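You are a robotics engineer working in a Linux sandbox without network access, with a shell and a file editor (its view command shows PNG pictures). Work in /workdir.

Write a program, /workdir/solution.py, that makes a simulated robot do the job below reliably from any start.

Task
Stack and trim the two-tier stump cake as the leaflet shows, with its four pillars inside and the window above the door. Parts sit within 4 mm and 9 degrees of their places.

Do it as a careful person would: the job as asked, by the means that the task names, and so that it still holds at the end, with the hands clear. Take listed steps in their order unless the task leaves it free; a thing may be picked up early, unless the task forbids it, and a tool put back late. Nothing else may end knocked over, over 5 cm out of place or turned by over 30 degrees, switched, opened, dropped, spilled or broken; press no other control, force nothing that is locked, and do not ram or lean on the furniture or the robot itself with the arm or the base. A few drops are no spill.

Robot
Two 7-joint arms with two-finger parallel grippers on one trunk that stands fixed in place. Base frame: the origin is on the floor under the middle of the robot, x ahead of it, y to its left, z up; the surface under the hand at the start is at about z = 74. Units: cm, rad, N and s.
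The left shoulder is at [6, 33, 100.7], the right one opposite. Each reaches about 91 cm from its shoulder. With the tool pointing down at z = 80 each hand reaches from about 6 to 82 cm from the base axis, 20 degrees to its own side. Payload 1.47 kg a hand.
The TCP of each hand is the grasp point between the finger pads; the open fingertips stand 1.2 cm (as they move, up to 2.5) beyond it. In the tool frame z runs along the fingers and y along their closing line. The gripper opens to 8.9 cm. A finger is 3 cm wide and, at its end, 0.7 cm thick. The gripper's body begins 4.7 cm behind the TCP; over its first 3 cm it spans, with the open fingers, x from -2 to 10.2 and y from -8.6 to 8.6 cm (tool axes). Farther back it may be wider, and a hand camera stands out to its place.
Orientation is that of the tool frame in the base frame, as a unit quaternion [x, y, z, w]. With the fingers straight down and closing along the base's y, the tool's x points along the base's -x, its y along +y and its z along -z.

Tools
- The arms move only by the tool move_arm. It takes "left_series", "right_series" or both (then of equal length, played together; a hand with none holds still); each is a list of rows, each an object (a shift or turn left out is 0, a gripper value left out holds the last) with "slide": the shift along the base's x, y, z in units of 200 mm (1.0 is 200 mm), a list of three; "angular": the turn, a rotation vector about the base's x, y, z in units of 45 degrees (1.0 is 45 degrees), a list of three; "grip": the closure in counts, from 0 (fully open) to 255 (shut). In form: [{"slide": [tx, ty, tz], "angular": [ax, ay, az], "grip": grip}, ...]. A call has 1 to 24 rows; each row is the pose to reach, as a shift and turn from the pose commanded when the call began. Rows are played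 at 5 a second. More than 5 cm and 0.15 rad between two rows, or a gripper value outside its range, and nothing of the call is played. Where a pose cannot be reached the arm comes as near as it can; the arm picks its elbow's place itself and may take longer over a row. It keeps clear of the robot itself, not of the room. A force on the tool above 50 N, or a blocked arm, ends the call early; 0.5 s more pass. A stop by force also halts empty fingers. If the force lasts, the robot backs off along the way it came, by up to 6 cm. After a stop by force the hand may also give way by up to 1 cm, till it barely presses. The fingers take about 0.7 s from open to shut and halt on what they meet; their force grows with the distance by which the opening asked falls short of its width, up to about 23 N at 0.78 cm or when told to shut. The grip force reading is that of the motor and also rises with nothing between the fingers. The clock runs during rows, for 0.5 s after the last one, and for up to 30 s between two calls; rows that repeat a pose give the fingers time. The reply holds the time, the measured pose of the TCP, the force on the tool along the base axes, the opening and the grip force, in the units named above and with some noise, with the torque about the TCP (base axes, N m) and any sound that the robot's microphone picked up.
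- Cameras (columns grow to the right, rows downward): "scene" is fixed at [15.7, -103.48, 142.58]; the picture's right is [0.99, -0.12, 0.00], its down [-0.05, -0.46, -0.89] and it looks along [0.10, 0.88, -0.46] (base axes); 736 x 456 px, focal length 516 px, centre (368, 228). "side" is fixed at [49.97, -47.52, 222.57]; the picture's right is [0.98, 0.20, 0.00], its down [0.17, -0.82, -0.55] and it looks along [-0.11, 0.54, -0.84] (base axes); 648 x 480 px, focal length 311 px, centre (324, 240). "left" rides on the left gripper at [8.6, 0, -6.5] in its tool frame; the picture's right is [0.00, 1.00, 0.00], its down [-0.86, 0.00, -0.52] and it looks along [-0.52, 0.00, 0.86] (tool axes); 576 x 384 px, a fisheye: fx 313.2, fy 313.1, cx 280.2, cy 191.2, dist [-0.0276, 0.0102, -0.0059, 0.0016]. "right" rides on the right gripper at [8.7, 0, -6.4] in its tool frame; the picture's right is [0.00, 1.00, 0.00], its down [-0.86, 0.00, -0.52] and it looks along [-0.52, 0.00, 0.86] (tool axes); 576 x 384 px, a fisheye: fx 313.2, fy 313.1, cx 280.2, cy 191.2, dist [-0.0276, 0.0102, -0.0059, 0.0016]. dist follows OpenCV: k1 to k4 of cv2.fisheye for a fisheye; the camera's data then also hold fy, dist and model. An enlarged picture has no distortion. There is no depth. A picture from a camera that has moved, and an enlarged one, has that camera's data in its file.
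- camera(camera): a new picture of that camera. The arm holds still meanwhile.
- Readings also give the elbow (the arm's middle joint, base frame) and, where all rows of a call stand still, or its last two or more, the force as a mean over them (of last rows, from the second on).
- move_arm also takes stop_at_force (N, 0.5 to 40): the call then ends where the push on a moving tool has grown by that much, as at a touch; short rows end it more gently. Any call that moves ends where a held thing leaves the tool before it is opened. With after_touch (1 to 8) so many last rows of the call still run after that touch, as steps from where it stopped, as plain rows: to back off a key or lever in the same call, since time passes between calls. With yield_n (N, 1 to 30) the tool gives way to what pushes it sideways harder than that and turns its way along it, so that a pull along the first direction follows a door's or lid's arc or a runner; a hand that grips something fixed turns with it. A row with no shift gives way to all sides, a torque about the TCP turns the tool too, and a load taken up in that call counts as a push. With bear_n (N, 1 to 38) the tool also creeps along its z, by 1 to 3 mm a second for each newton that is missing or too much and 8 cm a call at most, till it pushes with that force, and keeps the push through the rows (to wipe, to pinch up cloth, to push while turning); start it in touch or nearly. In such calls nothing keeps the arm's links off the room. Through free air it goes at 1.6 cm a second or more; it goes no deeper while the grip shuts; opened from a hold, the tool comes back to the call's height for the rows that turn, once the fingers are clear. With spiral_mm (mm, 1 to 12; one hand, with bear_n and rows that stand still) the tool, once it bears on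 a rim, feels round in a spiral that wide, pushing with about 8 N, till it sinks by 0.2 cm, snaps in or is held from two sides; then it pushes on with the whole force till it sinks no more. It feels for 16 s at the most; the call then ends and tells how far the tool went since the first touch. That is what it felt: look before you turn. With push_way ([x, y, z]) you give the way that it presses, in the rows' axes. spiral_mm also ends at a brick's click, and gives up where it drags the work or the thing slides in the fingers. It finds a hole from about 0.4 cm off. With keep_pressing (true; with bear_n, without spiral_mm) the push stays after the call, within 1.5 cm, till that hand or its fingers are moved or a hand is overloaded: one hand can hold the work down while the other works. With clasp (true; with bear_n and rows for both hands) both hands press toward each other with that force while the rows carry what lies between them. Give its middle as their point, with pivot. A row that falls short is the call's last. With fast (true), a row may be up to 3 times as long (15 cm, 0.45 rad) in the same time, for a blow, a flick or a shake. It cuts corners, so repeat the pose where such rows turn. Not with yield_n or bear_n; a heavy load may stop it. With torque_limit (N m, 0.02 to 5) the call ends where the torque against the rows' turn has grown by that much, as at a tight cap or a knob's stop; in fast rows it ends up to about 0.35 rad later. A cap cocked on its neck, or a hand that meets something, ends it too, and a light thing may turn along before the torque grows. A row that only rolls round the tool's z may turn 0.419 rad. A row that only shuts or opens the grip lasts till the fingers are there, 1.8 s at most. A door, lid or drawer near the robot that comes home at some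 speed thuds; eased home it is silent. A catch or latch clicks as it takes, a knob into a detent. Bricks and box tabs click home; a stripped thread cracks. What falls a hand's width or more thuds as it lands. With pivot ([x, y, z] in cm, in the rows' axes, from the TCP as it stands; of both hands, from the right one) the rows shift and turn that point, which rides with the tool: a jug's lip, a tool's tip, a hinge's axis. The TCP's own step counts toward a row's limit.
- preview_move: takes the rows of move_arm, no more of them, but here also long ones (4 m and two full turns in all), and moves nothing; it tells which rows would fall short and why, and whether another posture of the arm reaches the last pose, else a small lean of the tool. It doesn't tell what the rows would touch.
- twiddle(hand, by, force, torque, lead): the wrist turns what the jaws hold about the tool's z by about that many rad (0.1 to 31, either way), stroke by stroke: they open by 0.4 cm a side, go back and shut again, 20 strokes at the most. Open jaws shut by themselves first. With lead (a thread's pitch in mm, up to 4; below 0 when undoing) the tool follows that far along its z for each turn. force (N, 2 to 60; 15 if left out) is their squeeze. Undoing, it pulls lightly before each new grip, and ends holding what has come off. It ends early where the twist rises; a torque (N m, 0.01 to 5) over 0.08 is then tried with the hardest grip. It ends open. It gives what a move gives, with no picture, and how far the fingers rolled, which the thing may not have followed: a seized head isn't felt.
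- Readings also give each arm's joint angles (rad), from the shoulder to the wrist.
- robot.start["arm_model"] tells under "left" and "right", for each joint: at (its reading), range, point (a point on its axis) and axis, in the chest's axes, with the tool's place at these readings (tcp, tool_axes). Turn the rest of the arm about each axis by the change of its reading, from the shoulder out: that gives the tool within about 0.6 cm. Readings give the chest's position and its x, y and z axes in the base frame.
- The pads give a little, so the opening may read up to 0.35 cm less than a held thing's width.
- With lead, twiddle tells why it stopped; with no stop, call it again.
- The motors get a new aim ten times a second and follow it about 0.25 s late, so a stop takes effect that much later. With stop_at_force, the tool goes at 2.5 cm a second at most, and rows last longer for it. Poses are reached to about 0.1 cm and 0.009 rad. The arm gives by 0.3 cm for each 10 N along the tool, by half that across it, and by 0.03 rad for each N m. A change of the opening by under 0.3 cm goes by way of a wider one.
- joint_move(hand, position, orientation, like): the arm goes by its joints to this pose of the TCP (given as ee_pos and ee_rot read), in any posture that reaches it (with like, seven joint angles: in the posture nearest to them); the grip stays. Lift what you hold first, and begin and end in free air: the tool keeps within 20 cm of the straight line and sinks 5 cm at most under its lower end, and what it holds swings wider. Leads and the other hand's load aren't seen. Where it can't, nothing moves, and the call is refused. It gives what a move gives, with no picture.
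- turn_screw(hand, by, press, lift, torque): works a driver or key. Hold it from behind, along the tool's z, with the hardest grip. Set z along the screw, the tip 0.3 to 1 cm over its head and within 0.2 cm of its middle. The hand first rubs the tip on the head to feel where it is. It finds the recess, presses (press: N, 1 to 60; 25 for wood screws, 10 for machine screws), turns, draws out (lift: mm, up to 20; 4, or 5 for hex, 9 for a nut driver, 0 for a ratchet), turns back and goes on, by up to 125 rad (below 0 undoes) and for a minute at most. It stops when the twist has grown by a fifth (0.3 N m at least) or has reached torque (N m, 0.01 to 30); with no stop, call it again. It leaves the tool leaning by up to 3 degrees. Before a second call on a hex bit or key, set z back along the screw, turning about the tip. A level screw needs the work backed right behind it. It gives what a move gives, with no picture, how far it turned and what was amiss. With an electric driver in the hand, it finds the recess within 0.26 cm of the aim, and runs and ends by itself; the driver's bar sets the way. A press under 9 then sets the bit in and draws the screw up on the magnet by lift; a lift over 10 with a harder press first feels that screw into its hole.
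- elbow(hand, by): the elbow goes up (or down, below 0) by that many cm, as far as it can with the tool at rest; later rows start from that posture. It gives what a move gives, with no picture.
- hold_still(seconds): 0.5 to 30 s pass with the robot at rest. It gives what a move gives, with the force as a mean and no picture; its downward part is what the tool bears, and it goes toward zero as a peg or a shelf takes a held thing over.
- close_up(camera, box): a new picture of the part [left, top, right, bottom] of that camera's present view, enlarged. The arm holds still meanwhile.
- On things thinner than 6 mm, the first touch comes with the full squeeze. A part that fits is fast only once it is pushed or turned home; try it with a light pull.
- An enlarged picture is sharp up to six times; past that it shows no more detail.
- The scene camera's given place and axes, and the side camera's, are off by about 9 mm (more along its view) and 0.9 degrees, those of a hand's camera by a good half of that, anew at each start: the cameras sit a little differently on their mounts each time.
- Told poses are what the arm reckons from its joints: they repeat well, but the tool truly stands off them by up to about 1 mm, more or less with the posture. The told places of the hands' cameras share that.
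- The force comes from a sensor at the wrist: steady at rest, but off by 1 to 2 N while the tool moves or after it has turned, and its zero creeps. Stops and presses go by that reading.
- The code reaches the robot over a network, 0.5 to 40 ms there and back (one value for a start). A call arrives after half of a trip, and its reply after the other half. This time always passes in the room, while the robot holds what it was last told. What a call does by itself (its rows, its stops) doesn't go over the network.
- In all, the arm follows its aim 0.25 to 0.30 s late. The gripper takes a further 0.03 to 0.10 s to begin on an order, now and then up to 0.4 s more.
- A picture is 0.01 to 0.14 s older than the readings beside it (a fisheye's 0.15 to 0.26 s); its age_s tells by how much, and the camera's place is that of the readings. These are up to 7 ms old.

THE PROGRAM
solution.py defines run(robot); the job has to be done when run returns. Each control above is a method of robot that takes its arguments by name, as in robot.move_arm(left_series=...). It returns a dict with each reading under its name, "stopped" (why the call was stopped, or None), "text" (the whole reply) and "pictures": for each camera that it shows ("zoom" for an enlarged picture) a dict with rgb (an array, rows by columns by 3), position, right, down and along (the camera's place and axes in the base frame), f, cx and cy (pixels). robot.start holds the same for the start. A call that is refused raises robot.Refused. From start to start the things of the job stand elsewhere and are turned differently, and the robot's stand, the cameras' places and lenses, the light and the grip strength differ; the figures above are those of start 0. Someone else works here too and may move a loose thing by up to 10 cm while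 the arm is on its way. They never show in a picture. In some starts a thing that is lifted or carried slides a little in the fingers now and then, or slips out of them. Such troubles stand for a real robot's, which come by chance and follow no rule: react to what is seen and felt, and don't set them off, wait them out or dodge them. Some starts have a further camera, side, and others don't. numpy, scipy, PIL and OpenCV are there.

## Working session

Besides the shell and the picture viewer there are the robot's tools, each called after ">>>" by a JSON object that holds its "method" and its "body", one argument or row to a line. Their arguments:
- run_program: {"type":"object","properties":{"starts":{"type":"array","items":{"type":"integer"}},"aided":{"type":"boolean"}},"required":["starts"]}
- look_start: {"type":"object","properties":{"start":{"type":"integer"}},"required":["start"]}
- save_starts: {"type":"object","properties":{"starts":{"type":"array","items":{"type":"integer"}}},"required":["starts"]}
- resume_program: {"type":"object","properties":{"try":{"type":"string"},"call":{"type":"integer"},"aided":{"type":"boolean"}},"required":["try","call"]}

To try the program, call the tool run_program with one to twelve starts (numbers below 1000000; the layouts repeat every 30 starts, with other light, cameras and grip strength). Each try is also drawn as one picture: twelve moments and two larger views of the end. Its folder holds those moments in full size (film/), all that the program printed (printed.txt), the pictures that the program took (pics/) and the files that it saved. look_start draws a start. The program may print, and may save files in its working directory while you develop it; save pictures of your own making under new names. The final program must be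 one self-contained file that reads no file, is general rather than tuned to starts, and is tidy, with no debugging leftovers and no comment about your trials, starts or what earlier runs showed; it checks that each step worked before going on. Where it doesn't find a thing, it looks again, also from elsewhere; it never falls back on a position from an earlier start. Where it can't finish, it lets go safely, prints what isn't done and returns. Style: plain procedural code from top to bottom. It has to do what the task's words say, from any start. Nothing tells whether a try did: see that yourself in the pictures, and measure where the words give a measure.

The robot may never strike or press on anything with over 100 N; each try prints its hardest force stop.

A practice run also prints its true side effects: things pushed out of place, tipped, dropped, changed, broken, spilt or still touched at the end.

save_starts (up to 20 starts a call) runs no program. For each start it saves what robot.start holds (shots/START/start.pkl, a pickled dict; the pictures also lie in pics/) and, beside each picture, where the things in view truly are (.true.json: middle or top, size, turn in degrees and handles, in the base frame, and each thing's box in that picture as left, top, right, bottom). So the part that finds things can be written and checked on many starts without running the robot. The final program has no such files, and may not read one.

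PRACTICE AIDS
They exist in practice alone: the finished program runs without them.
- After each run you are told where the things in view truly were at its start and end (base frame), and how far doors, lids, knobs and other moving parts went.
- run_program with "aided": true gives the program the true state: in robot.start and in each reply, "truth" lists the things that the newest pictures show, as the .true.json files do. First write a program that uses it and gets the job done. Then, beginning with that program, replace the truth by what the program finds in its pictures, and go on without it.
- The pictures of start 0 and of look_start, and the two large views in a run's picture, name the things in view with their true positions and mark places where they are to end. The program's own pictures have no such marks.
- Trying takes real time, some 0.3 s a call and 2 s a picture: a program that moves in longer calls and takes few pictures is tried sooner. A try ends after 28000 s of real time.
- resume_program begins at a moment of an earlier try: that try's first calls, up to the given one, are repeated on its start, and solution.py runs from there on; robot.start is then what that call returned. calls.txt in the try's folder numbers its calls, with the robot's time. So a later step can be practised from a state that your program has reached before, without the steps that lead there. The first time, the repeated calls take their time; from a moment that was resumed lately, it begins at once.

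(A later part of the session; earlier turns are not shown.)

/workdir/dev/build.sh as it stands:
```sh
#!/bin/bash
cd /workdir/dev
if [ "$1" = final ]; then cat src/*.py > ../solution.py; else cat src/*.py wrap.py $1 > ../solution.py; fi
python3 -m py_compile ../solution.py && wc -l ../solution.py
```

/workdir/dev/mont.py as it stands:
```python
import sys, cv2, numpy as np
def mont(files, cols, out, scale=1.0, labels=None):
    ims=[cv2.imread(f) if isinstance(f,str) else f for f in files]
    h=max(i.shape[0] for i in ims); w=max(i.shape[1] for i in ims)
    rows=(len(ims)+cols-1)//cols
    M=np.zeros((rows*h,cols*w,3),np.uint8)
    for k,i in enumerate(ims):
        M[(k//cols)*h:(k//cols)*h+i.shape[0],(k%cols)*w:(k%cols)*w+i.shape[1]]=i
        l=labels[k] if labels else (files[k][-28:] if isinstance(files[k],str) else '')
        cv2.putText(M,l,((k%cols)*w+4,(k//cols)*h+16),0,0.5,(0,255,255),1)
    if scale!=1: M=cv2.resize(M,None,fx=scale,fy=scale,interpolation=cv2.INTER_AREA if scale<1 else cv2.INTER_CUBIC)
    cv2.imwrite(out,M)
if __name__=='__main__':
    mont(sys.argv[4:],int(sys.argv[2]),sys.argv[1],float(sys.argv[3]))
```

>>> {"method": "run_program", "body": {
  "starts": [20,21,22,23,24,25,26,27,28,29]
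}}

```text
start 20: the program ran to its end; ended at 869 s after 529 calls; force stops 0; side effects: none; picture: runs/034_start20/film.png
truly, at the start (base frame, cm): large stump tier middle [57.5, 9.5, 79.1], turned -91.0 degrees; cake pillar middle [64.8, 50.8, 79.1], turned -90.0 degrees; cake pillar middle [64.9, 45.6, 79.1], turned -90.0 degrees; cake pillar middle [64.9, 40.4, 79.1], turned -90.0 degrees; cake pillar middle [64.9, 35.2, 79.1], turned -90.0 degrees; small stump tier middle [63.9, -20.4, 80.6], turned -86.0 degrees; beeswax candle middle [59.3, 46.0, 78.2], turned -90.0 degrees; beeswax candle middle [59.3, 42.0, 78.2], turned -90.0 degrees; beeswax candle middle [59.3, 38.0, 78.2], turned -90.0 degrees; marzipan toadstool middle [50.1, 47.3, 75.0], turned 16.0 degrees; marzipan toadstool middle [71.0, 35.9, 75.0], turned 1.0 degrees; marzipan shelf fungus middle [51.1, -10.9, 75.5], turned -82.0 degrees; marzipan shelf fungus middle [38.6, -18.2, 74.7], turned -92.0 degrees; marzipan shelf fungus middle [52.4, -19.8, 75.5], turned 110.0 degrees; marzipan fairy door middle [39.5, 11.2, 76.6], turned -134.0 degrees; marble marzipan board middle [47.2, -18.5, 74.4], turned -90.0 degrees
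truly, at the end (base frame, cm): large stump tier middle [57.5, 9.5, 79.1], turned -91.0 degrees; cake pillar middle [61.6, 11.6, 79.8], turned 151.0 degrees; cake pillar middle [61.6, 7.3, 79.8], turned -120.0 degrees; cake pillar middle [57.4, 11.5, 79.8], turned -117.0 degrees; cake pillar middle [57.4, 7.3, 79.8], turned -172.0 degrees; small stump tier middle [59.5, 9.4, 87.0], turned -89.0 degrees; beeswax candle middle [58.2, 9.4, 92.4], turned 2.0 degrees; beeswax candle middle [59.9, 11.8, 92.4], turned 30.0 degrees; beeswax candle middle [60.0, 7.0, 92.4], turned 76.0 degrees; marzipan toadstool middle [51.8, 4.5, 85.1], turned 91.0 degrees; marzipan toadstool middle [52.0, 14.8, 85.1], turned 16.0 degrees; marzipan shelf fungus middle [53.8, 0.7, 78.2], turned -23.0 degrees; marzipan shelf fungus middle [50.8, 2.8, 81.0], turned -46.0 degrees; marzipan shelf fungus middle [50.9, 16.3, 80.4], turned -135.0 degrees; marzipan fairy door middle [48.0, 9.5, 77.8], turned -91.0 degrees; marble door board middle [48.2, 35.0, 74.4], turned -90.0 degrees
The cake is stacked and trimmed.

start 21: the program ran to its end; ended at 1014 s after 619 calls; force stops 0; side effects: none; picture: runs/034_start21/film.png
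truly, at the start (base frame, cm): large stump tier middle [52.1, -4.0, 79.1], turned -95.0 degrees; cake pillar middle [63.0, 35.6, 79.1], turned -93.0 degrees; cake pillar middle [62.7, 30.4, 79.1], turned -93.0 degrees; cake pillar middle [62.5, 25.2, 79.1], turned -93.0 degrees; cake pillar middle [62.2, 20.0, 79.1], turned -93.0 degrees; small stump tier middle [55.8, -47.2, 77.6], turned -124.0 degrees; beeswax candle middle [57.2, 31.1, 78.2], turned -93.0 degrees; beeswax candle middle [57.0, 27.1, 78.2], turned -93.0 degrees; beeswax candle middle [56.7, 23.1, 78.2], turned -93.0 degrees; marzipan toadstool middle [52.4, 37.4, 75.0], turned 112.0 degrees; marzipan toadstool middle [33.9, -6.4, 75.0], turned 178.0 degrees; marzipan shelf fungus middle [35.2, -23.3, 75.0], turned 57.0 degrees; marzipan shelf fungus middle [48.7, -33.7, 75.3], turned 129.0 degrees; marzipan shelf fungus middle [37.4, -44.8, 75.5], turned 40.0 degrees; marzipan fairy door middle [33.7, 11.0, 76.6], turned 15.0 degrees; marble door board middle [43.2, 20.0, 74.4], turned -90.0 degrees
truly, at the end (base frame, cm): large stump tier middle [52.1, -4.0, 79.1], turned -95.0 degrees; cake pillar middle [56.4, -2.2, 79.8], turned -129.0 degrees; cake pillar middle [56.0, -6.4, 79.8], turned -60.0 degrees; cake pillar middle [52.2, -1.9, 79.8], turned -149.0 degrees; cake pillar middle [51.9, -6.1, 79.8], turned -59.0 degrees; small stump tier middle [54.1, -4.2, 87.0], turned -95.0 degrees; beeswax candle middle [52.8, -4.0, 92.4], turned -79.0 degrees; beeswax candle middle [54.8, -1.8, 92.4], turned -94.0 degrees; beeswax candle middle [54.3, -6.7, 92.4], turned 146.0 degrees; marzipan toadstool middle [47.0, 1.6, 85.1], turned -5.0 degrees; marzipan toadstool middle [46.1, -8.6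, 85.1], turned 143.0 degrees; marzipan shelf fungus middle [45.9, 3.2, 80.4], turned -140.0 degrees; marzipan shelf fungus middle [47.8, -12.4, 78.2], turned -27.0 degrees; marzipan shelf fungus middle [44.8, -10.2, 81.0], turned -50.0 degrees; marzipan fairy door middle [42.8, -3.3, 77.8], turned -96.0 degrees; marble marzipan board middle [42.6, -33.7, 74.4], turned -91.0 degrees
The cake is stacked and trimmed.

start 22: the program ran to its end; ended at 910 s after 568 calls; force stops 0; side effects: none; picture: runs/034_start22/film.png
truly, at the start (base frame, cm): large stump tier middle [57.6, 5.7, 79.1], turned -90.0 degrees; cake pillar middle [66.0, 41.3, 79.1], turned -90.0 degrees; cake pillar middle [66.0, 36.1, 79.1], turned -90.0 degrees; cake pillar middle [66.0, 30.9, 79.1], turned -90.0 degrees; cake pillar middle [66.0, 25.7, 79.1], turned -90.0 degrees; small stump tier middle [68.5, -26.7, 80.6], turned -127.0 degrees; beeswax candle middle [60.4, 36.5, 78.2], turned -90.0 degrees; beeswax candle middle [60.4, 32.5, 78.2], turned -90.0 degrees; beeswax candle middle [60.4, 28.5, 78.2], turned -90.0 degrees; marzipan toadstool middle [72.8, 39.8, 75.0], turned -39.0 degrees; marzipan toadstool middle [46.9, 54.7, 75.0], turned 16.0 degrees; marzipan shelf fungus middle [38.7, -24.3, 74.7], turned -13.0 degrees; marzipan shelf fungus middle [53.2, -23.5, 75.5], turned -95.0 degrees; marzipan shelf fungus middle [38.8, -9.3, 74.7], turned -41.0 degrees; marzipan fairy door middle [53.5, 35.2, 77.4], turned 121.0 degrees; marble door board middle [48.2, 30.0, 74.4], turned -90.0 degrees
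truly, at the end (base frame, cm): large stump tier middle [57.6, 5.7, 79.1], turned -90.0 degrees; cake pillar middle [61.9, 7.8, 79.8], turned -108.0 degrees; cake pillar middle [61.8, 3.6, 79.8], turned 43.0 degrees; cake pillar middle [57.5, 7.8, 79.8], turned 20.0 degrees; cake pillar middle [57.6, 3.6, 79.8], turned 30.0 degrees; small stump tier middle [59.7, 5.8, 87.0], turned -90.0 degrees; beeswax candle middle [58.3, 5.8, 92.4], turned -44.0 degrees; beeswax candle middle [60.2, 8.2, 92.4], turned -103.0 degrees; beeswax candle middle [60.0, 3.3, 92.4], turned -156.0 degrees; marzipan toadstool middle [52.2, 11.0, 85.1], turned 47.0 degrees; marzipan toadstool middle [51.8, 0.7, 85.1], turned 150.0 degrees; marzipan shelf fungus middle [50.9, 12.5, 80.4], turned -135.0 degrees; marzipan shelf fungus middle [50.9, -1.0, 81.0], turned -45.0 degrees; marzipan shelf fungus middle [54.0, -3.0, 78.2], turned -23.0 degrees; marzipan fairy door middle [48.3, 5.6, 77.8], turned -91.0 degrees
The cake is stacked and trimmed.

start 23: the program ran to its end; ended at 864 s after 535 calls; force stops 0; side effects: none; picture: runs/034_start23/film.png
truly, at the start (base frame, cm): large stump tier middle [54.8, -0.1, 79.1], turned -94.0 degrees; cake pillar middle [67.8, 36.3, 79.1], turned -89.0 degrees; cake pillar middle [67.9, 31.1, 79.1], turned -89.0 degrees; cake pillar middle [68.1, 25.9, 79.1], turned -89.0 degrees; cake pillar middle [68.2, 20.7, 79.1], turned -89.0 degrees; small stump tier middle [64.9, -30.6, 80.6], turned -108.0 degrees; beeswax candle middle [62.3, 31.3, 78.2], turned -89.0 degrees; beeswax candle middle [62.4, 27.3, 78.2], turned -89.0 degrees; beeswax candle middle [62.5, 23.3, 78.2], turned -89.0 degrees; marzipan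 toadstool middle [45.8, 26.7, 75.8], turned 109.0 degrees; marzipan toadstool middle [73.0, 29.7, 75.5], turned 70.0 degrees; marzipan shelf fungus middle [40.2, -43.8, 75.0], turned 113.0 degrees; marzipan shelf fungus middle [50.5, -31.0, 75.5], turned -59.0 degrees; marzipan shelf fungus middle [50.7, -47.0, 75.0], turned 22.0 degrees; marzipan fairy door middle [48.3, 38.6, 76.6], turned 91.0 degrees; marble door board middle [47.8, 25.4, 74.4], turned -113.0 degrees
truly, at the end (base frame, cm): large stump tier middle [54.8, -0.1, 79.1], turned -94.0 degrees; cake pillar middle [59.0, 1.7, 79.8], turned -111.0 degrees; cake pillar middle [58.7, -2.5, 79.8], turned -19.0 degrees; cake pillar middle [54.8, 2.0, 79.8], turned -124.0 degrees; cake pillar middle [54.5, -2.1, 79.8], turned -110.0 degrees; small stump tier middle [56.7, -0.2, 87.0], turned -94.0 degrees; beeswax candle middle [55.3, -0.1, 92.4], turned 65.0 degrees; beeswax candle middle [57.4, 2.3, 92.4], turned 25.0 degrees; beeswax candle middle [56.9, -2.5, 92.4], turned 82.0 degrees; marzipan toadstool middle [48.8, -4.6, 85.1], turned 147.0 degrees; marzipan toadstool middle [49.7, 5.6, 85.1], turned 70.0 degrees; marzipan shelf fungus middle [48.6, 7.1, 80.4], turned -140.0 degrees; marzipan shelf fungus middle [50.5, -8.6, 78.2], turned -27.0 degrees; marzipan shelf fungus middle [47.6, -6.4, 81.0], turned -49.0 degrees; marzipan fairy door middle [45.5, 0.6, 77.8], turned -94.0 degrees; marble marzipan board middle [47.1, -33.2, 74.4], turned -86.0 degrees
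The cake is stacked and trimmed.

start 24: the program ran to its end; ended at 1131 s after 685 calls; force stops 0; side effects: none; picture: runs/034_start24/film.png
truly, at the start (base frame, cm): large stump tier middle [60.8, -5.6, 79.1], turned -88.0 degrees; cake pillar middle [70.8, 34.1, 79.1], turned -92.0 degrees; cake pillar middle [70.6, 28.9, 79.1], turned -92.0 degrees; cake pillar middle [70.5, 23.7, 79.1], turned -92.0 degrees; cake pillar middle [70.3, 18.5, 79.1], turned -92.0 degrees; small stump tier middle [67.1, -35.1, 80.6], turned -82.0 degrees; beeswax candle middle [65.1, 29.4, 78.2], turned -92.0 degrees; beeswax candle middle [64.9, 25.4, 78.2], turned -92.0 degrees; beeswax candle middle [64.8, 21.4, 78.2], turned -92.0 degrees; marzipan toadstool middle [83.1, 20.1, 75.0], turned 6.0 degrees; marzipan toadstool middle [49.3, 16.1, 75.4], turned -45.0 degrees; marzipan shelf fungus middle [54.6, -25.8, 75.5], turned 153.0 degrees; marzipan shelf fungus middle [69.3, -50.0, 74.7], turned -20.0 degrees; marzipan shelf fungus middle [51.0, -53.9, 74.7], turned -151.0 degrees; marzipan fairy door middle [56.5, 12.7, 75.9], turned 170.0 degrees; marble marzipan board middle [51.0, -33.2, 74.4], turned -87.0 degrees
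truly, at the end (base frame, cm): large stump tier middle [60.8, -5.6, 79.1], turned -88.0 degrees; cake pillar middle [60.6, -3.6, 79.8], turned -72.0 degrees; cake pillar middle [60.8, -7.7, 79.8], turned -18.0 degrees; cake pillar middle [64.8, -3.4, 79.8], turned -116.0 degrees; small stump tier middle [62.9, -5.6, 87.0], turned -88.0 degrees; beeswax candle middle [61.5, -5.7, 92.4], turned 2.0 degrees; beeswax candle middle [63.2, -3.2, 92.4], turned -57.0 degrees; beeswax candle middle [63.4, -8.0, 92.4], turned -118.0 degrees; marzipan toadstool middle [55.0, -0.7, 85.1], turned 85.0 degrees; marzipan toadstool middle [55.3, -10.8, 85.1], turned 114.0 degrees; marzipan shelf fungus middle [54.3, -12.6, 81.0], turned -43.0 degrees; marzipan shelf fungus middle [53.8, 0.9, 80.4], turned -133.0 degrees; marzipan shelf fungus middle [57.4, -14.5, 78.2], turned -20.0 degrees; marzipan fairy door middle [51.5, -6.1, 77.8], turned -88.0 degrees; marble marzipan board middle [51.0, -33.2, 74.4], turned -87.0 degrees
The cake is stacked and trimmed.

start 25: the program ran to its end; ended at 1169 s after 684 calls; force stops 0; side effects: none; picture: runs/034_start25/film.png
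truly, at the start (base frame, cm): large stump tier middle [62.8, 10.2, 79.1], turned -97.0 degrees; cake pillar middle [71.0, 46.3, 79.1], turned -90.0 degrees; cake pillar middle [71.0, 41.1, 79.1], turned -90.0 degrees; cake pillar middle [71.0, 35.9, 79.1], turned -90.0 degrees; cake pillar middle [71.0, 30.7, 79.1], turned -90.0 degrees; small stump tier middle [67.0, -13.3, 80.6], turned -102.0 degrees; beeswax candle middle [65.4, 41.5, 78.2], turned -90.0 degrees; beeswax candle middle [65.4, 37.5, 78.2], turned -90.0 degrees; beeswax candle middle [65.4, 33.5, 78.2], turned -90.0 degrees; marzipan toadstool middle [78.0, 33.3, 75.0], turned 140.0 degrees; marzipan toadstool middle [49.0, 44.4, 75.0], turned 125.0 degrees; marzipan shelf fungus middle [66.9, -31.4, 74.7], turned -169.0 degrees; marzipan shelf fungus middle [51.5, -31.4, 75.5], turned -16.0 degrees; marzipan shelf fungus middle [43.9, -12.3, 74.7], turned -75.0 degrees; marzipan fairy door middle [87.8, 41.5, 76.6], turned 56.0 degrees; marble door board middle [53.2, 35.0, 74.4], turned -90.0 degrees
truly, at the end (base frame, cm): large stump tier middle [62.8, 10.2, 79.1], turned -97.0 degrees; cake pillar middle [67.1, 11.7, 79.8], turned -112.0 degrees; cake pillar middle [66.7, 7.7, 79.8], turned -112.0 degrees; cake pillar middle [62.9, 12.4, 79.8], turned -142.0 degrees; cake pillar middle [62.3, 8.1, 79.8], turned -142.0 degrees; small stump tier middle [67.0, -13.3, 80.6], turned -102.0 degrees; beeswax candle middle [65.4, 41.5, 78.2], turned -90.0 degrees; beeswax candle middle [65.4, 37.5, 78.2], turned -90.0 degrees; beeswax candle middle [65.4, 33.5, 78.2], turned -90.0 degrees; marzipan toadstool middle [78.0, 33.3, 75.0], turned 140.0 degrees; marzipan toadstool middle [49.0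, 44.4, 75.0], turned 125.0 degrees; marzipan shelf fungus middle [66.9, -31.4, 74.7], turned -169.0 degrees; marzipan shelf fungus middle [51.5, -31.4, 75.5], turned -16.0 degrees; marzipan shelf fungus middle [43.9, -12.3, 74.7], turned -75.0 degrees; marzipan fairy door middle [87.8, 41.5, 76.6], turned 56.0 degrees
Not done: tier, door, fungus, fungus, fungus, toadstool, toadstool, candle, candle, candle

start 26: the program ran to its end; ended at 923 s after 574 calls; force stops 0; side effects: none; picture: runs/034_start26/film.png
truly, at the start (base frame, cm): large stump tier middle [43.8, -8.0, 79.1], turned -2.0 degrees; cake pillar middle [56.0, 26.3, 79.1], turned -90.0 degrees; cake pillar middle [56.0, 21.1, 79.1], turned -90.0 degrees; cake pillar middle [56.0, 15.9, 79.1], turned -90.0 degrees; cake pillar middle [56.0, 10.7, 79.1], turned -90.0 degrees; small stump tier middle [55.7, -53.4, 77.6], turned 168.0 degrees; beeswax candle middle [50.4, 21.5, 78.2], turned -90.0 degrees; beeswax candle middle [50.4, 17.5, 78.2], turned -90.0 degrees; beeswax candle middle [50.4, 13.5, 78.2], turned -90.0 degrees; marzipan toadstool middle [68.3, 25.2, 75.0], turned -114.0 degrees; marzipan toadstool middle [49.0, 37.3, 75.0], turned 84.0 degrees; marzipan shelf fungus middle [36.4, -39.6, 75.5], turned 92.0 degrees; marzipan shelf fungus middle [28.5, -37.1, 74.7], turned -76.0 degrees; marzipan shelf fungus middle [26.6, -45.6, 74.7], turned 157.0 degrees; marzipan fairy door middle [42.9, 24.7, 76.6], turned 110.0 degrees; marble door board middle [38.2, 15.0, 74.4], turned -90.0 degrees
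truly, at the end (base frame, cm): large stump tier middle [43.8, -8.0, 79.1], turned -2.0 degrees; cake pillar middle [41.8, -3.9, 79.8], turned -138.0 degrees; cake pillar middle [46.1, -4.0, 79.8], turned -137.0 degrees; cake pillar middle [41.7, -8.1, 79.8], turned -137.0 degrees; cake pillar middle [45.9, -8.3, 79.8], turned 170.0 degrees; small stump tier middle [43.9, -6.1, 87.0], turned -2.0 degrees; beeswax candle middle [43.8, -7.5, 92.4], turned -152.0 degrees; beeswax candle middle [41.5, -5.7, 92.4], turned -17.0 degrees; beeswax candle middle [46.4, -5.9, 92.4], turned -62.0 degrees; marzipan toadstool middle [48.6, -13.9, 85.1], turned 116.0 degrees; marzipan toadstool middle [38.4, -13.4, 85.1], turned 132.0 degrees; marzipan shelf fungus middle [52.4, -12.0, 78.2], turned 66.0 degrees; marzipan shelf fungus middle [36.9, -14.5, 80.4], turned -47.0 degrees; marzipan shelf fungus middle [50.5, -15.2, 81.0], turned 44.0 degrees; marzipan fairy door middle [43.6, -17.3, 77.8], turned -2.0 degrees; marble marzipan board middle [37.2, -38.5, 74.4], turned -90.0 degrees
The cake is stacked and trimmed.

start 27: the program ran to its end; ended at 801 s after 515 calls; force stops 0; side effects: none; picture: runs/034_start27/film.png
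truly, at the start (base frame, cm): large stump tier middle [50.0, 6.4, 79.1], turned -89.0 degrees; cake pillar middle [58.0, 44.2, 79.1], turned -104.0 degrees; cake pillar middle [56.7, 39.2, 79.1], turned -104.0 degrees; cake pillar middle [55.4, 34.2, 79.1], turned -104.0 degrees; cake pillar middle [54.1, 29.1, 79.1], turned -104.0 degrees; small stump tier middle [58.8, -24.7, 80.6], turned -78.0 degrees; beeswax candle middle [51.4, 41.0, 78.2], turned -104.0 degrees; beeswax candle middle [50.4, 37.1, 78.2], turned -104.0 degrees; beeswax candle middle [49.4, 33.2, 78.2], turned -104.0 degrees; marzipan toadstool middle [40.8, 48.4, 75.0], turned 18.0 degrees; marzipan toadstool middle [31.5, 9.5, 75.0], turned 168.0 degrees; marzipan shelf fungus middle [28.6, -23.8, 74.7], turned 12.0 degrees; marzipan shelf fungus middle [42.2, -27.0, 75.5], turned 49.0 degrees; marzipan shelf fungus middle [34.2, -34.2, 75.5], turned 96.0 degrees; marzipan fairy door middle [28.8, 30.7, 76.6], turned -55.0 degrees; stump cake leaflet middle [74.6, 5.0, 87.3], turned -90.0 degrees
truly, at the end (base frame, cm): large stump tier middle [50.0, 6.4, 79.1], turned -89.0 degrees; cake pillar middle [53.9, 8.6, 79.8], turned -154.0 degrees; cake pillar middle [54.1, 4.2, 79.8], turned -165.0 degrees; cake pillar middle [49.9, 8.5, 79.8], turned -138.0 degrees; cake pillar middle [49.9, 4.3, 79.8], turned -144.0 degrees; small stump tier middle [51.9, 6.4, 87.0], turned -90.0 degrees; beeswax candle middle [50.6, 6.3, 92.4], turned -137.0 degrees; beeswax candle middle [52.3, 8.9, 92.4], turned -150.0 degrees; beeswax candle middle [52.3, 3.9, 92.4], turned -76.0 degrees; marzipan toadstool middle [44.3, 11.5, 85.1], turned -14.0 degrees; marzipan toadstool middle [44.3, 1.3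, 85.1], turned 89.0 degrees; marzipan shelf fungus middle [43.1, 13.1, 80.4], turned -135.0 degrees; marzipan shelf fungus middle [43.4, -0.5, 81.0], turned -44.0 degrees; marzipan shelf fungus middle [46.4, -2.4, 78.2], turned -22.0 degrees; marzipan fairy door middle [40.7, 6.3, 77.8], turned -89.0 degrees; marble door board middle [38.2, 30.0, 74.4], turned -90.0 degrees
The cake is stacked and trimmed.

start 28: the program ran to its end; ended at 972 s after 590 calls; force stops 0; side effects: stump fungus broken; picture: runs/034_start28/film.png
truly, at the start (base frame, cm): large stump tier middle [56.8, -8.7, 79.1], turned -85.0 degrees; cake pillar middle [70.5, 28.0, 79.1], turned -89.0 degrees; cake pillar middle [70.6, 22.8, 79.1], turned -89.0 degrees; cake pillar middle [70.7, 17.6, 79.1], turned -89.0 degrees; cake pillar middle [70.8, 12.4, 79.1], turned -89.0 degrees; small stump tier middle [49.0, -53.9, 77.6], turned 156.0 degrees; beeswax candle middle [65.0, 23.1, 78.2], turned -89.0 degrees; beeswax candle middle [65.1, 19.1, 78.2], turned -89.0 degrees; beeswax candle middle [65.2, 15.1, 78.2], turned -89.0 degrees; marzipan toadstool middle [58.2, 32.9, 75.0], turned 13.0 degrees; marzipan toadstool middle [54.5, 13.8, 75.0], turned -162.0 degrees; marzipan shelf fungus middle [77.7, -38.0, 74.7], turned 152.0 degrees; marzipan shelf fungus middle [43.7, -29.0, 75.5], turned -38.0 degrees; marzipan shelf fungus middle [39.4, -37.9, 74.7], turned 0.0 degrees; marzipan fairy door middle [46.6, 28.3, 76.6], turned 80.0 degrees; marble marzipan board middle [47.2, -38.5, 74.4], turned -90.0 degrees
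truly, at the end (base frame, cm): large stump tier middle [56.8, -8.7, 79.1], turned -85.0 degrees; cake pillar middle [60.7, -6.3, 79.8], turned -43.0 degrees; cake pillar middle [61.0, -10.5, 79.8], turned -130.0 degrees; cake pillar middle [56.5, -6.6, 79.8], turned -95.0 degrees; cake pillar middle [56.9, -10.9, 79.8], turned -100.0 degrees; small stump tier middle [58.8, -8.6, 87.0], turned -85.0 degrees; beeswax candle middle [57.4, -8.8, 92.4], turned 126.0 degrees; beeswax candle middle [59.1, -6.1, 92.4], turned -84.0 degrees; beeswax candle middle [59.5, -11.0, 92.4], turned -114.0 degrees; marzipan toadstool middle [50.8, -4.1, 85.1], turned 141.0 degrees; marzipan toadstool middle [51.5, -14.2, 85.1], turned -26.0 degrees; marzipan shelf fungus middle [53.8, -17.8, 78.2], turned -17.0 degrees; marzipan shelf fungus middle [50.6, -16.0, 81.0], turned -40.0 degrees; marzipan shelf fungus middle [49.5, -2.6, 80.4], turned -130.0 degrees; marzipan fairy door middle [47.5, -9.5, 77.8], turned -85.0 degrees; marble marzipan board middle [47.2, -38.5, 74.4], turned -90.0 degrees
The cake is stacked and trimmed.

start 29: the program ran to its end; ended at 941 s after 592 calls; force stops 0; side effects: none; picture: runs/034_start29/film.png
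truly, at the start (base frame, cm): large stump tier middle [46.4, -9.8, 79.1], turned -84.0 degrees; cake pillar middle [53.9, 28.8, 79.1], turned -85.0 degrees; cake pillar middle [54.3, 23.6, 79.1], turned -85.0 degrees; cake pillar middle [54.7, 18.4, 79.1], turned -85.0 degrees; cake pillar middle [55.1, 13.2, 79.1], turned -85.0 degrees; small stump tier middle [55.8, -42.1, 80.6], turned -94.0 degrees; beeswax candle middle [48.7, 23.5, 78.2], turned -85.0 degrees; beeswax candle middle [49.0, 19.6, 78.2], turned -85.0 degrees; beeswax candle middle [49.3, 15.6, 78.2], turned -85.0 degrees; marzipan toadstool middle [31.4, 26.8, 75.0], turned 29.0 degrees; marzipan toadstool middle [35.5, 15.0, 75.8], turned -4.0 degrees; marzipan shelf fungus middle [43.0, -31.3, 75.5], turned -1.0 degrees; marzipan shelf fungus middle [34.4, -50.0, 75.0], turned 68.0 degrees; marzipan shelf fungus middle [28.2, -28.6, 74.7], turned 178.0 degrees; marzipan fairy door middle [68.7, 20.6, 76.6], turned -43.0 degrees; pillar block middle [51.7, 20.8, 75.4], turned -85.0 degrees
truly, at the end (base frame, cm): large stump tier middle [46.4, -9.9, 79.1], turned -84.0 degrees; cake pillar middle [50.1, -7.4, 79.8], turned -162.0 degrees; cake pillar middle [50.7, -11.4, 79.8], turned -152.0 degrees; cake pillar middle [46.1, -7.8, 79.8], turned 13.0 degrees; cake pillar middle [46.5, -11.9, 79.8], turned -140.0 degrees; small stump tier middle [48.4, -9.7, 87.0], turned -84.0 degrees; beeswax candle middle [47.0, -9.7, 92.4], turned -115.0 degrees; beeswax candle middle [48.5, -7.3, 92.4], turned -160.0 degrees; beeswax candle middle [49.0, -12.0, 92.4], turned 66.0 degrees; marzipan toadstool middle [40.4, -5.2, 85.1], turned 52.0 degrees; marzipan toadstool middle [41.2, -15.5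, 85.1], turned -172.0 degrees; marzipan shelf fungus middle [43.5, -18.9, 78.2], turned -17.0 degrees; marzipan shelf fungus middle [40.3, -17.2, 81.0], turned -39.0 degrees; marzipan shelf fungus middle [39.0, -3.8, 80.4], turned -130.0 degrees; marzipan fairy door middle [37.1, -10.7, 77.8], turned -84.0 degrees; marble marzipan board middle [40.8, -41.1, 74.4], turned -86.0 degrees
The cake is stacked and trimmed.
```

View /workdir/runs/034_start25/film.png

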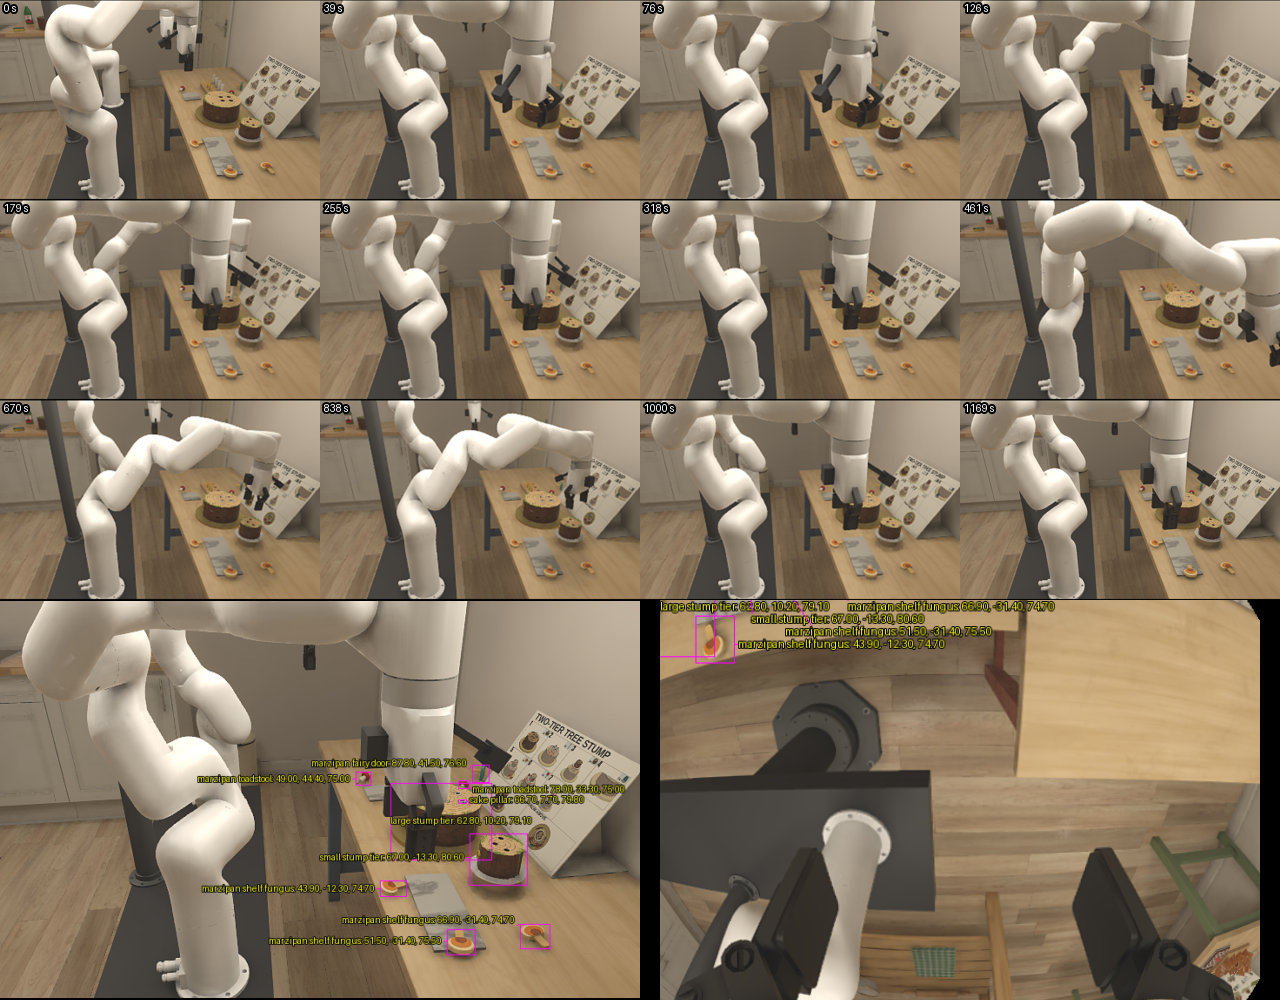

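```bash
cd /workdir/runs; ls 034_start28 034_start28/film; grep -v "move_arm$\|joint_move$\|close_up$\|camera$" 034_start28/calls.txt | head -20; cat 034_start28/printed.txt; awk 'NR>200 && NR<480' 034_start28/calls.txt | awk '{printf "%s:%s ", $1, substr($4,1,2)}' | cut -c1-2200
```

```text
034_start28:
calls.txt
film
film.png
pics
printed.txt
solution.py

034_start28/film:
00_0s.png
01_36s.png
02_72s.png
03_125s.png
04_177s.png
05_249s.png
06_308s.png
07_426s.png
08_587s.png
09_729s.png
10_859s.png
11_972s.png
The cake is stacked and trimmed.
201:mo 202:mo 203:cl 204:mo 205:mo 206:mo 207:mo 208:mo 209:mo 210:mo 211:cl 212:jo 213:jo 214:mo 215:jo 216:jo 217:mo 218:cl 219:jo 220:mo 221:cl 222:jo 223:mo 224:mo 225:cl 226:mo 227:mo 228:mo 229:mo 230:mo 231:mo 232:mo 233:mo 234:mo 235:cl 236:mo 237:mo 238:mo 239:cl 240:mo 241:mo 242:mo 243:mo 244:mo 245:mo 246:mo 247:cl 248:mo 249:jo 250:mo 251:cl 252:jo 253:jo 254:jo 255:mo 256:jo 257:jo 258:mo 259:cl 260:jo 261:mo 262:cl 263:jo 264:mo 265:mo 266:cl 267:mo 268:mo 269:mo 270:mo 271:mo 272:mo 273:mo 274:mo 275:mo 276:mo 277:cl 278:mo 279:mo 280:mo 281:mo 282:jo 283:mo 284:cl 285:jo 286:jo 287:jo 288:mo 289:jo 290:jo 291:mo 292:cl 293:jo 294:jo 295:mo 296:jo 297:jo 298:jo 299:mo 300:mo 301:cl 302:mo 303:mo 304:mo 305:mo 306:mo 307:mo 308:mo 309:mo 310:cl 311:mo 312:mo 313:cl 314:mo 315:mo 316:mo 317:mo 318:mo 319:mo 320:mo 321:mo 322:mo 323:mo 324:cl 325:mo 326:cl 327:jo 328:mo 329:cl 330:jo 331:mo 332:mo 333:cl 334:mo 335:mo 336:mo 337:mo 338:mo 339:mo 340:mo 341:mo 342:cl 343:mo 344:mo 345:cl 346:mo 347:mo 348:mo 349:mo 350:mo 351:mo 352:mo 353:cl 354:jo 355:mo 356:cl 357:jo 358:mo 359:cl 360:jo 361:mo 362:mo 363:cl 364:mo 365:mo 366:mo 367:mo 368:mo 369:mo 370:mo 371:mo 372:cl 373:mo 374:mo 375:mo 376:mo 377:mo 378:cl 379:jo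 380:mo 381:cl 382:jo 383:mo 384:mo 385:cl 386:mo 387:mo 388:mo 389:mo 390:mo 391:mo 392:mo 393:mo 394:cl 395:jo 396:mo 397:cl 398:jo 399:mo 400:mo 401:cl 402:mo 403:mo 404:mo 405:mo 406:mo 407:mo 408:mo 409:mo 410:mo 411:mo 412:cl 413:mo 414:mo 415:cl 416:mo 417:mo 418:mo 419:mo 420:cl 421:mo 422:mo 423:mo 424:mo 425:mo 426:mo 427:cl 428:mo 429:jo 430:jo 431:mo 432:jo 433:jo 434:mo 435:cl 436:jo 437:mo 438:cl 439:jo 440:mo 441:mo 442:cl 443:mo 444:mo 445:mo 446:mo 447:mo 448:mo 449:mo 450:mo 451:mo 452:cl 453:mo 454:mo 455:cl 456:mo 457:mo 458:mo 459:mo 460:mo 461:mo 462:mo 463:cl 464:mo 465:jo 466:mo 467:cl 468:jo 469:jo 470:mo 471:jo 472:jo 473:jo 474:mo 475:cl 476:mo 477:jo 478:jo 479:jo 
```

```bash
cd /workdir; dev/build.sh
```

```text
1947 ../solution.py
```

>>> {"method": "run_program", "body": {
  "starts": [25,28],
  "aided": true
}}

```text
start 25: the program ran to its end; ended at 1211 s after 693 calls; force stops 0; side effects: none; picture: runs/035_start25/film.png
truly, at the start (base frame, cm): large stump tier middle [62.8, 10.2, 79.1], turned -97.0 degrees; cake pillar middle [71.0, 46.3, 79.1], turned -90.0 degrees; cake pillar middle [71.0, 41.1, 79.1], turned -90.0 degrees; cake pillar middle [71.0, 35.9, 79.1], turned -90.0 degrees; cake pillar middle [71.0, 30.7, 79.1], turned -90.0 degrees; small stump tier middle [67.0, -13.3, 80.6], turned -102.0 degrees; beeswax candle middle [65.4, 41.5, 78.2], turned -90.0 degrees; beeswax candle middle [65.4, 37.5, 78.2], turned -90.0 degrees; beeswax candle middle [65.4, 33.5, 78.2], turned -90.0 degrees; marzipan toadstool middle [78.0, 33.3, 75.0], turned 140.0 degrees; marzipan toadstool middle [49.0, 44.4, 75.0], turned 125.0 degrees; marzipan shelf fungus middle [66.9, -31.4, 74.7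], turned -169.0 degrees; marzipan shelf fungus middle [51.5, -31.4, 75.5], turned -16.0 degrees; marzipan shelf fungus middle [43.9, -12.3, 74.7], turned -75.0 degrees; marzipan fairy door middle [87.8, 41.5, 76.6], turned 56.0 degrees; marble door board middle [53.2, 35.0, 74.4], turned -90.0 degrees
truly, at the end (base frame, cm): large stump tier middle [62.8, 10.2, 79.1], turned -97.0 degrees; cake pillar middle [67.2, 11.9, 79.8], turned -113.0 degrees; cake pillar middle [66.6, 7.7, 79.8], turned -111.0 degrees; cake pillar middle [62.9, 12.4, 79.8], turned -162.0 degrees; cake pillar middle [62.5, 8.1, 79.8], turned 8.0 degrees; small stump tier middle [67.0, -13.3, 80.6], turned -102.0 degrees; beeswax candle middle [65.4, 41.5, 78.2], turned -90.0 degrees; beeswax candle middle [65.4, 37.5, 78.2], turned -90.0 degrees; beeswax candle middle [65.4, 33.5, 78.2], turned -90.0 degrees; marzipan toadstool middle [78.0, 33.3, 75.0], turned 140.0 degrees; marzipan toadstool middle [49.0, 44.4, 75.0], turned 125.0 degrees; marzipan shelf fungus middle [66.9, -31.4, 74.7], turned -169.0 degrees; marzipan shelf fungus middle [51.5, -31.4, 75.5], turned -16.0 degrees; marzipan shelf fungus middle [43.9, -12.3, 74.7], turned -75.0 degrees; marzipan fairy door middle [87.8, 41.5, 76.6], turned 56.0 degrees
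Not done: tier, door, fungus, fungus, fungus, toadstool, toadstool, candle, candle, candle
calls 693 sim 1211 real 1480 robot 1180 flags 17 ['plan_for -> NONE', 'plan_for -> NONE', 'plan_for -> NONE', 'plan_for -> NONE']

start 28: the program ran to its end; ended at 873 s after 549 calls; force stops 0; side effects: none; picture: runs/035_start28/film.png
truly, at the start (base frame, cm): large stump tier middle [56.8, -8.7, 79.1], turned -85.0 degrees; cake pillar middle [70.5, 28.0, 79.1], turned -89.0 degrees; cake pillar middle [70.6, 22.8, 79.1], turned -89.0 degrees; cake pillar middle [70.7, 17.6, 79.1], turned -89.0 degrees; cake pillar middle [70.8, 12.4, 79.1], turned -89.0 degrees; small stump tier middle [49.0, -53.9, 77.6], turned 156.0 degrees; beeswax candle middle [65.0, 23.1, 78.2], turned -89.0 degrees; beeswax candle middle [65.1, 19.1, 78.2], turned -89.0 degrees; beeswax candle middle [65.2, 15.1, 78.2], turned -89.0 degrees; marzipan toadstool middle [58.2, 32.9, 75.0], turned 13.0 degrees; marzipan toadstool middle [54.5, 13.8, 75.0], turned -162.0 degrees; marzipan shelf fungus middle [77.7, -38.0, 74.7], turned 152.0 degrees; marzipan shelf fungus middle [43.7, -29.0, 75.5], turned -38.0 degrees; marzipan shelf fungus middle [39.4, -37.9, 74.7], turned 0.0 degrees; marzipan fairy door middle [46.6, 28.3, 76.6], turned 80.0 degrees; marble marzipan board middle [47.2, -38.5, 74.4], turned -90.0 degrees
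truly, at the end (base frame, cm): large stump tier middle [56.8, -8.7, 79.1], turned -85.0 degrees; cake pillar middle [60.7, -6.3, 79.8], turned -115.0 degrees; cake pillar middle [61.0, -10.4, 79.8], turned -131.0 degrees; cake pillar middle [56.6, -6.6, 79.8], turned -115.0 degrees; cake pillar middle [56.9, -10.8, 79.8], turned -110.0 degrees; small stump tier middle [58.8, -8.5, 87.0], turned -86.0 degrees; beeswax candle middle [65.0, 23.1, 78.2], turned -89.0 degrees; beeswax candle middle [65.1, 19.1, 78.2], turned -89.0 degrees; beeswax candle middle [65.2, 15.1, 78.2], turned -89.0 degrees; marzipan toadstool middle [58.2, 32.9, 75.0], turned 13.0 degrees; marzipan toadstool middle [54.5, 13.8, 75.0], turned -162.0 degrees; marzipan shelf fungus middle [78.6, -37.6, 74.7], turned 163.0 degrees; marzipan shelf fungus middle [50.7, -16.0, 81.0], turned -40.0 degrees; marzipan shelf fungus middle [53.9, -17.8, 78.2], turned -17.0 degrees; marzipan fairy door middle [47.5, -9.5, 77.8], turned -85.0 degrees; marble marzipan board middle [47.2, -38.5, 74.4], turned -90.0 degrees
Not done: fungus, toadstool, toadstool, candle, candle, candle
calls 549 sim 873 real 1204 robot 1061 flags 14 ['plan_for -> NONE', 'plan_for -> right fam240 c4.4 final False w2.6 pick [39.54, ', 'inspect -> FALSE', 'inspect -> FALSE']
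```

```bash
cd /workdir; ls runs | tail -8; wc -l dev/src/*.py; cat dev/step.sh; cat dev/t48.py; cat dev/dl.py
```

```text
034_start24
034_start25
034_start26
034_start27
034_start28
034_start29
035_start25
035_start28
  220 dev/src/a_base.py
  217 dev/src/b_vision.py
  311 dev/src/c_arm.py
  442 dev/src/d_find.py
  630 dev/src/e_task.py
 1820 total
#!/bin/bash
# step.sh RUN : the log of the steps that had trouble
python3 - "$@" <<'PY'
import sys,re
L=open('/workdir/runs/%s/log.txt'%sys.argv[1]).read().split('\n'); S=[[]]
for l in L:
    if 'fit_part ===' in l: S.append([])
    S[-1].append(l)
for s in S[1:]:
    if any(re.search(sys.argv[2] if len(sys.argv)>2 else 'FAILED|FALSE|-> False|NONE',l) for l in s):
        for l in s:
            if re.search('fit |find_|measure_base -> True|REFUSED|glide|swing',l) or ('recognise' in l and not l.endswith(('n2','n3'))): continue
            print(re.sub(r'\s+',' ',l).replace(',','').replace('stop touch','T').replace('measure_held ->','mh')[:135])
PY
from dl import *
step,n0,s=pickle.load(open('/workdir/runs/029_start104/state_0701.pkl','rb')); state.update(s)
th=things_of('door')[0]
print(th['pose'],th['misses'],th['moves'])
for t in state['things']:
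    if t['pose'] is not None: print(t['kind'],t['pose'][:3,3].round(1),t['rough'],t['done'])
G=grips_of('door')
c=grip_costs(th,th['pose'],G,HANDS,False)
unsure = [other for other in state["things"] if other["kind"] == "board" or other["rough"]]
below, firm = split_at(obstacles(th, *unsure), corners_of(th["shape"], th['pose'])[:, 2].min())
for k,g in enumerate(G):
    tool=th['pose']@g['tool']; lean=180-tilt_of(tool)
    if lean>75: continue
    opened=hand_skin(g['opening'])
    pts=np.vstack([apply(tool,hand_skin(g['pressed'])),apply(tool,opened)])
    st=[tool@shift(0,0,-b) for b in(0,3.5,7)]+[shift(z=6)@tool]
    allp=np.vstack([pts]+[apply(x,opened) for x in st])
    print(k,g['width'],'lean %.0f floor %.2f gap %.2f'%(lean,clearance(pts,below,enough=1),clearance(allp,firm,enough=2)),c['left'][k].round(1),c['right'][k].round(1),postures('left',[tool])[1])
t=time.time(); print(plan_for(th,things_of('cake')[0]['pose']@DOOR_SLOT),time.time()-t)
"""offline helpers: loads the src pieces into this namespace"""
import glob,json,pickle,os,sys,time
_d=os.path.dirname(os.path.abspath(__file__))
for _f in sorted(glob.glob(_d+'/src/*.py')): exec(compile(open(_f).read(),_f,'exec'))
from mont import mont
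np.set_printoptions(precision=3,suppress=True,linewidth=160)
def reset():
    state.update({'bias':{h:np.zeros(7) for h in HANDS},'mount':{h:np.eye(4) for h in HANDS},'table':74.0,'table tint':{},'fisheye':{}})
def load_start(n):
    reset(); s=pickle.load(open(f'/workdir/shots/{n}/start.pkl','rb')); out={}
    state['readings']=dict(s); state['arm']={h:read_arm(s,h) for h in HANDS}
    for h in HANDS:
        out[h]=read_picture(h,s['pictures'][h]); state['table tint'][h]=table_tint(out[h])
    return s,out
def load_png(f,hand,opening=8.88):
    d=json.load(open(f[:-4]+'.json')); d['rgb']=cv2.imread(f)[...,::-1]
    p=read_picture(hand,d,np.eye(4),opening); return read_picture(hand,d,p['told']@inv(LENS),opening)
def draw(pic,shape,pose,others=(),im=None,reach=0.12):
    im=np.ascontiguousarray(pic['rgb'][...,::-1].clip(0,255).astype(np.uint8)) if im is None else im
    e=find_edges(pic,shape,pose,list(others),reach)
    if e:
        w=apply(pose,e['points'])
        for u,r,k in zip(project(pic,w),misfit(e,w),e['worth']):
            cv2.circle(im,tuple(np.round(u*4).astype(int)),6 if pic['dist'] is None else 2,(0,255,0) if abs(r)<.07 and k>.12 else (255,0,255),-1,cv2.LINE_AA,2)
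    return im

def load_fits(run):
    """recorded fit inputs of a run, with their pictures"""
    run=sorted(glob.glob('/workdir/runs/%s*'%run))[0]
    calls,start=pickle.load(open(run+'/calls.pkl','rb'))
    files=dict(zip([k+1 for k,c in enumerate(calls) if c[0] in('camera','close_up') and not isinstance(c[2],tuple)],sorted((f for f in glob.glob(run+'/pics/*.png') if '/000_' not in f),key=lambda f:int(os.path.basename(f).split('_')[0]))))
    fits=pickle.load(open(run+('/fits.pkl' if os.path.exists(run+'/fits.pkl') else '/replay/fits.pkl'),'rb'))
    for f in fits:
        for p in f['pics']: p['file']=files.get(p['n'])
    return fits
def wake(f):
    state['table tint']=f['tint']
    for p in f['pics']:
        p['rgb']=cv2.GaussianBlur(np.asarray(cv2.imread(p['file'])[...,::-1],np.float32),(0,0),0.6 if p['dist'] is not None else 1.0)
    f['shape']=SHAPES[f['kind']] if isinstance(f['kind'],str) else f['kind']
    return f
def six(D): return np.r_[D[:3,3].round(2),turn_of(D).round(1)]

def load_pics(run):
    """all pictures of a run by call number (rgb loaded by pic(n))"""
    run=sorted(glob.glob('/workdir/runs/%s*'%run))[0]
    calls,start=pickle.load(open(run+'/calls.pkl','rb'))
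    files=dict(zip([k+1 for k,c in enumerate(calls) if c[0] in('camera','close_up') and not isinstance(c[2],tuple)],sorted((f for f in glob.glob(run+'/pics/*.png') if '/000_' not in f),key=lambda f:int(os.path.basename(f).split('_')[0]))))
    d=pickle.load(open(run+('/pics.pkl' if os.path.exists(run+'/pics.pkl') else '/replay/pics.pkl'),'rb'))
    state.update({'table tint':d['tint'],'mount':d['mount'],'offset':d.get('offset'),'bias':d.get('bias',{h:np.zeros(7) for h in HANDS}),'table':d['table']})
    P={p['n']:p for p in d['pics'] if p['n']}
    def pic(n):
        p=P[n]; p['file']=files[n]
        if 'rgb' not in p: p['rgb']=cv2.GaussianBlur(np.asarray(cv2.imread(p['file'])[...,::-1],np.float32),(0,0),0.6 if p['dist'] is not None else 1.0)
        t=calls[n-1][2].get('truth'); p['truth']=t['things'] if isinstance(t,dict) else t
        return p
    return pic,sorted(P),calls
def wire(p,shape,pose,others=(),gamma=0.7):
    im=cv2.imread(p['file']); im=(255*(im/im.max())**gamma).astype(np.uint8)
    return draw(p,shape,pose,others,im)
```

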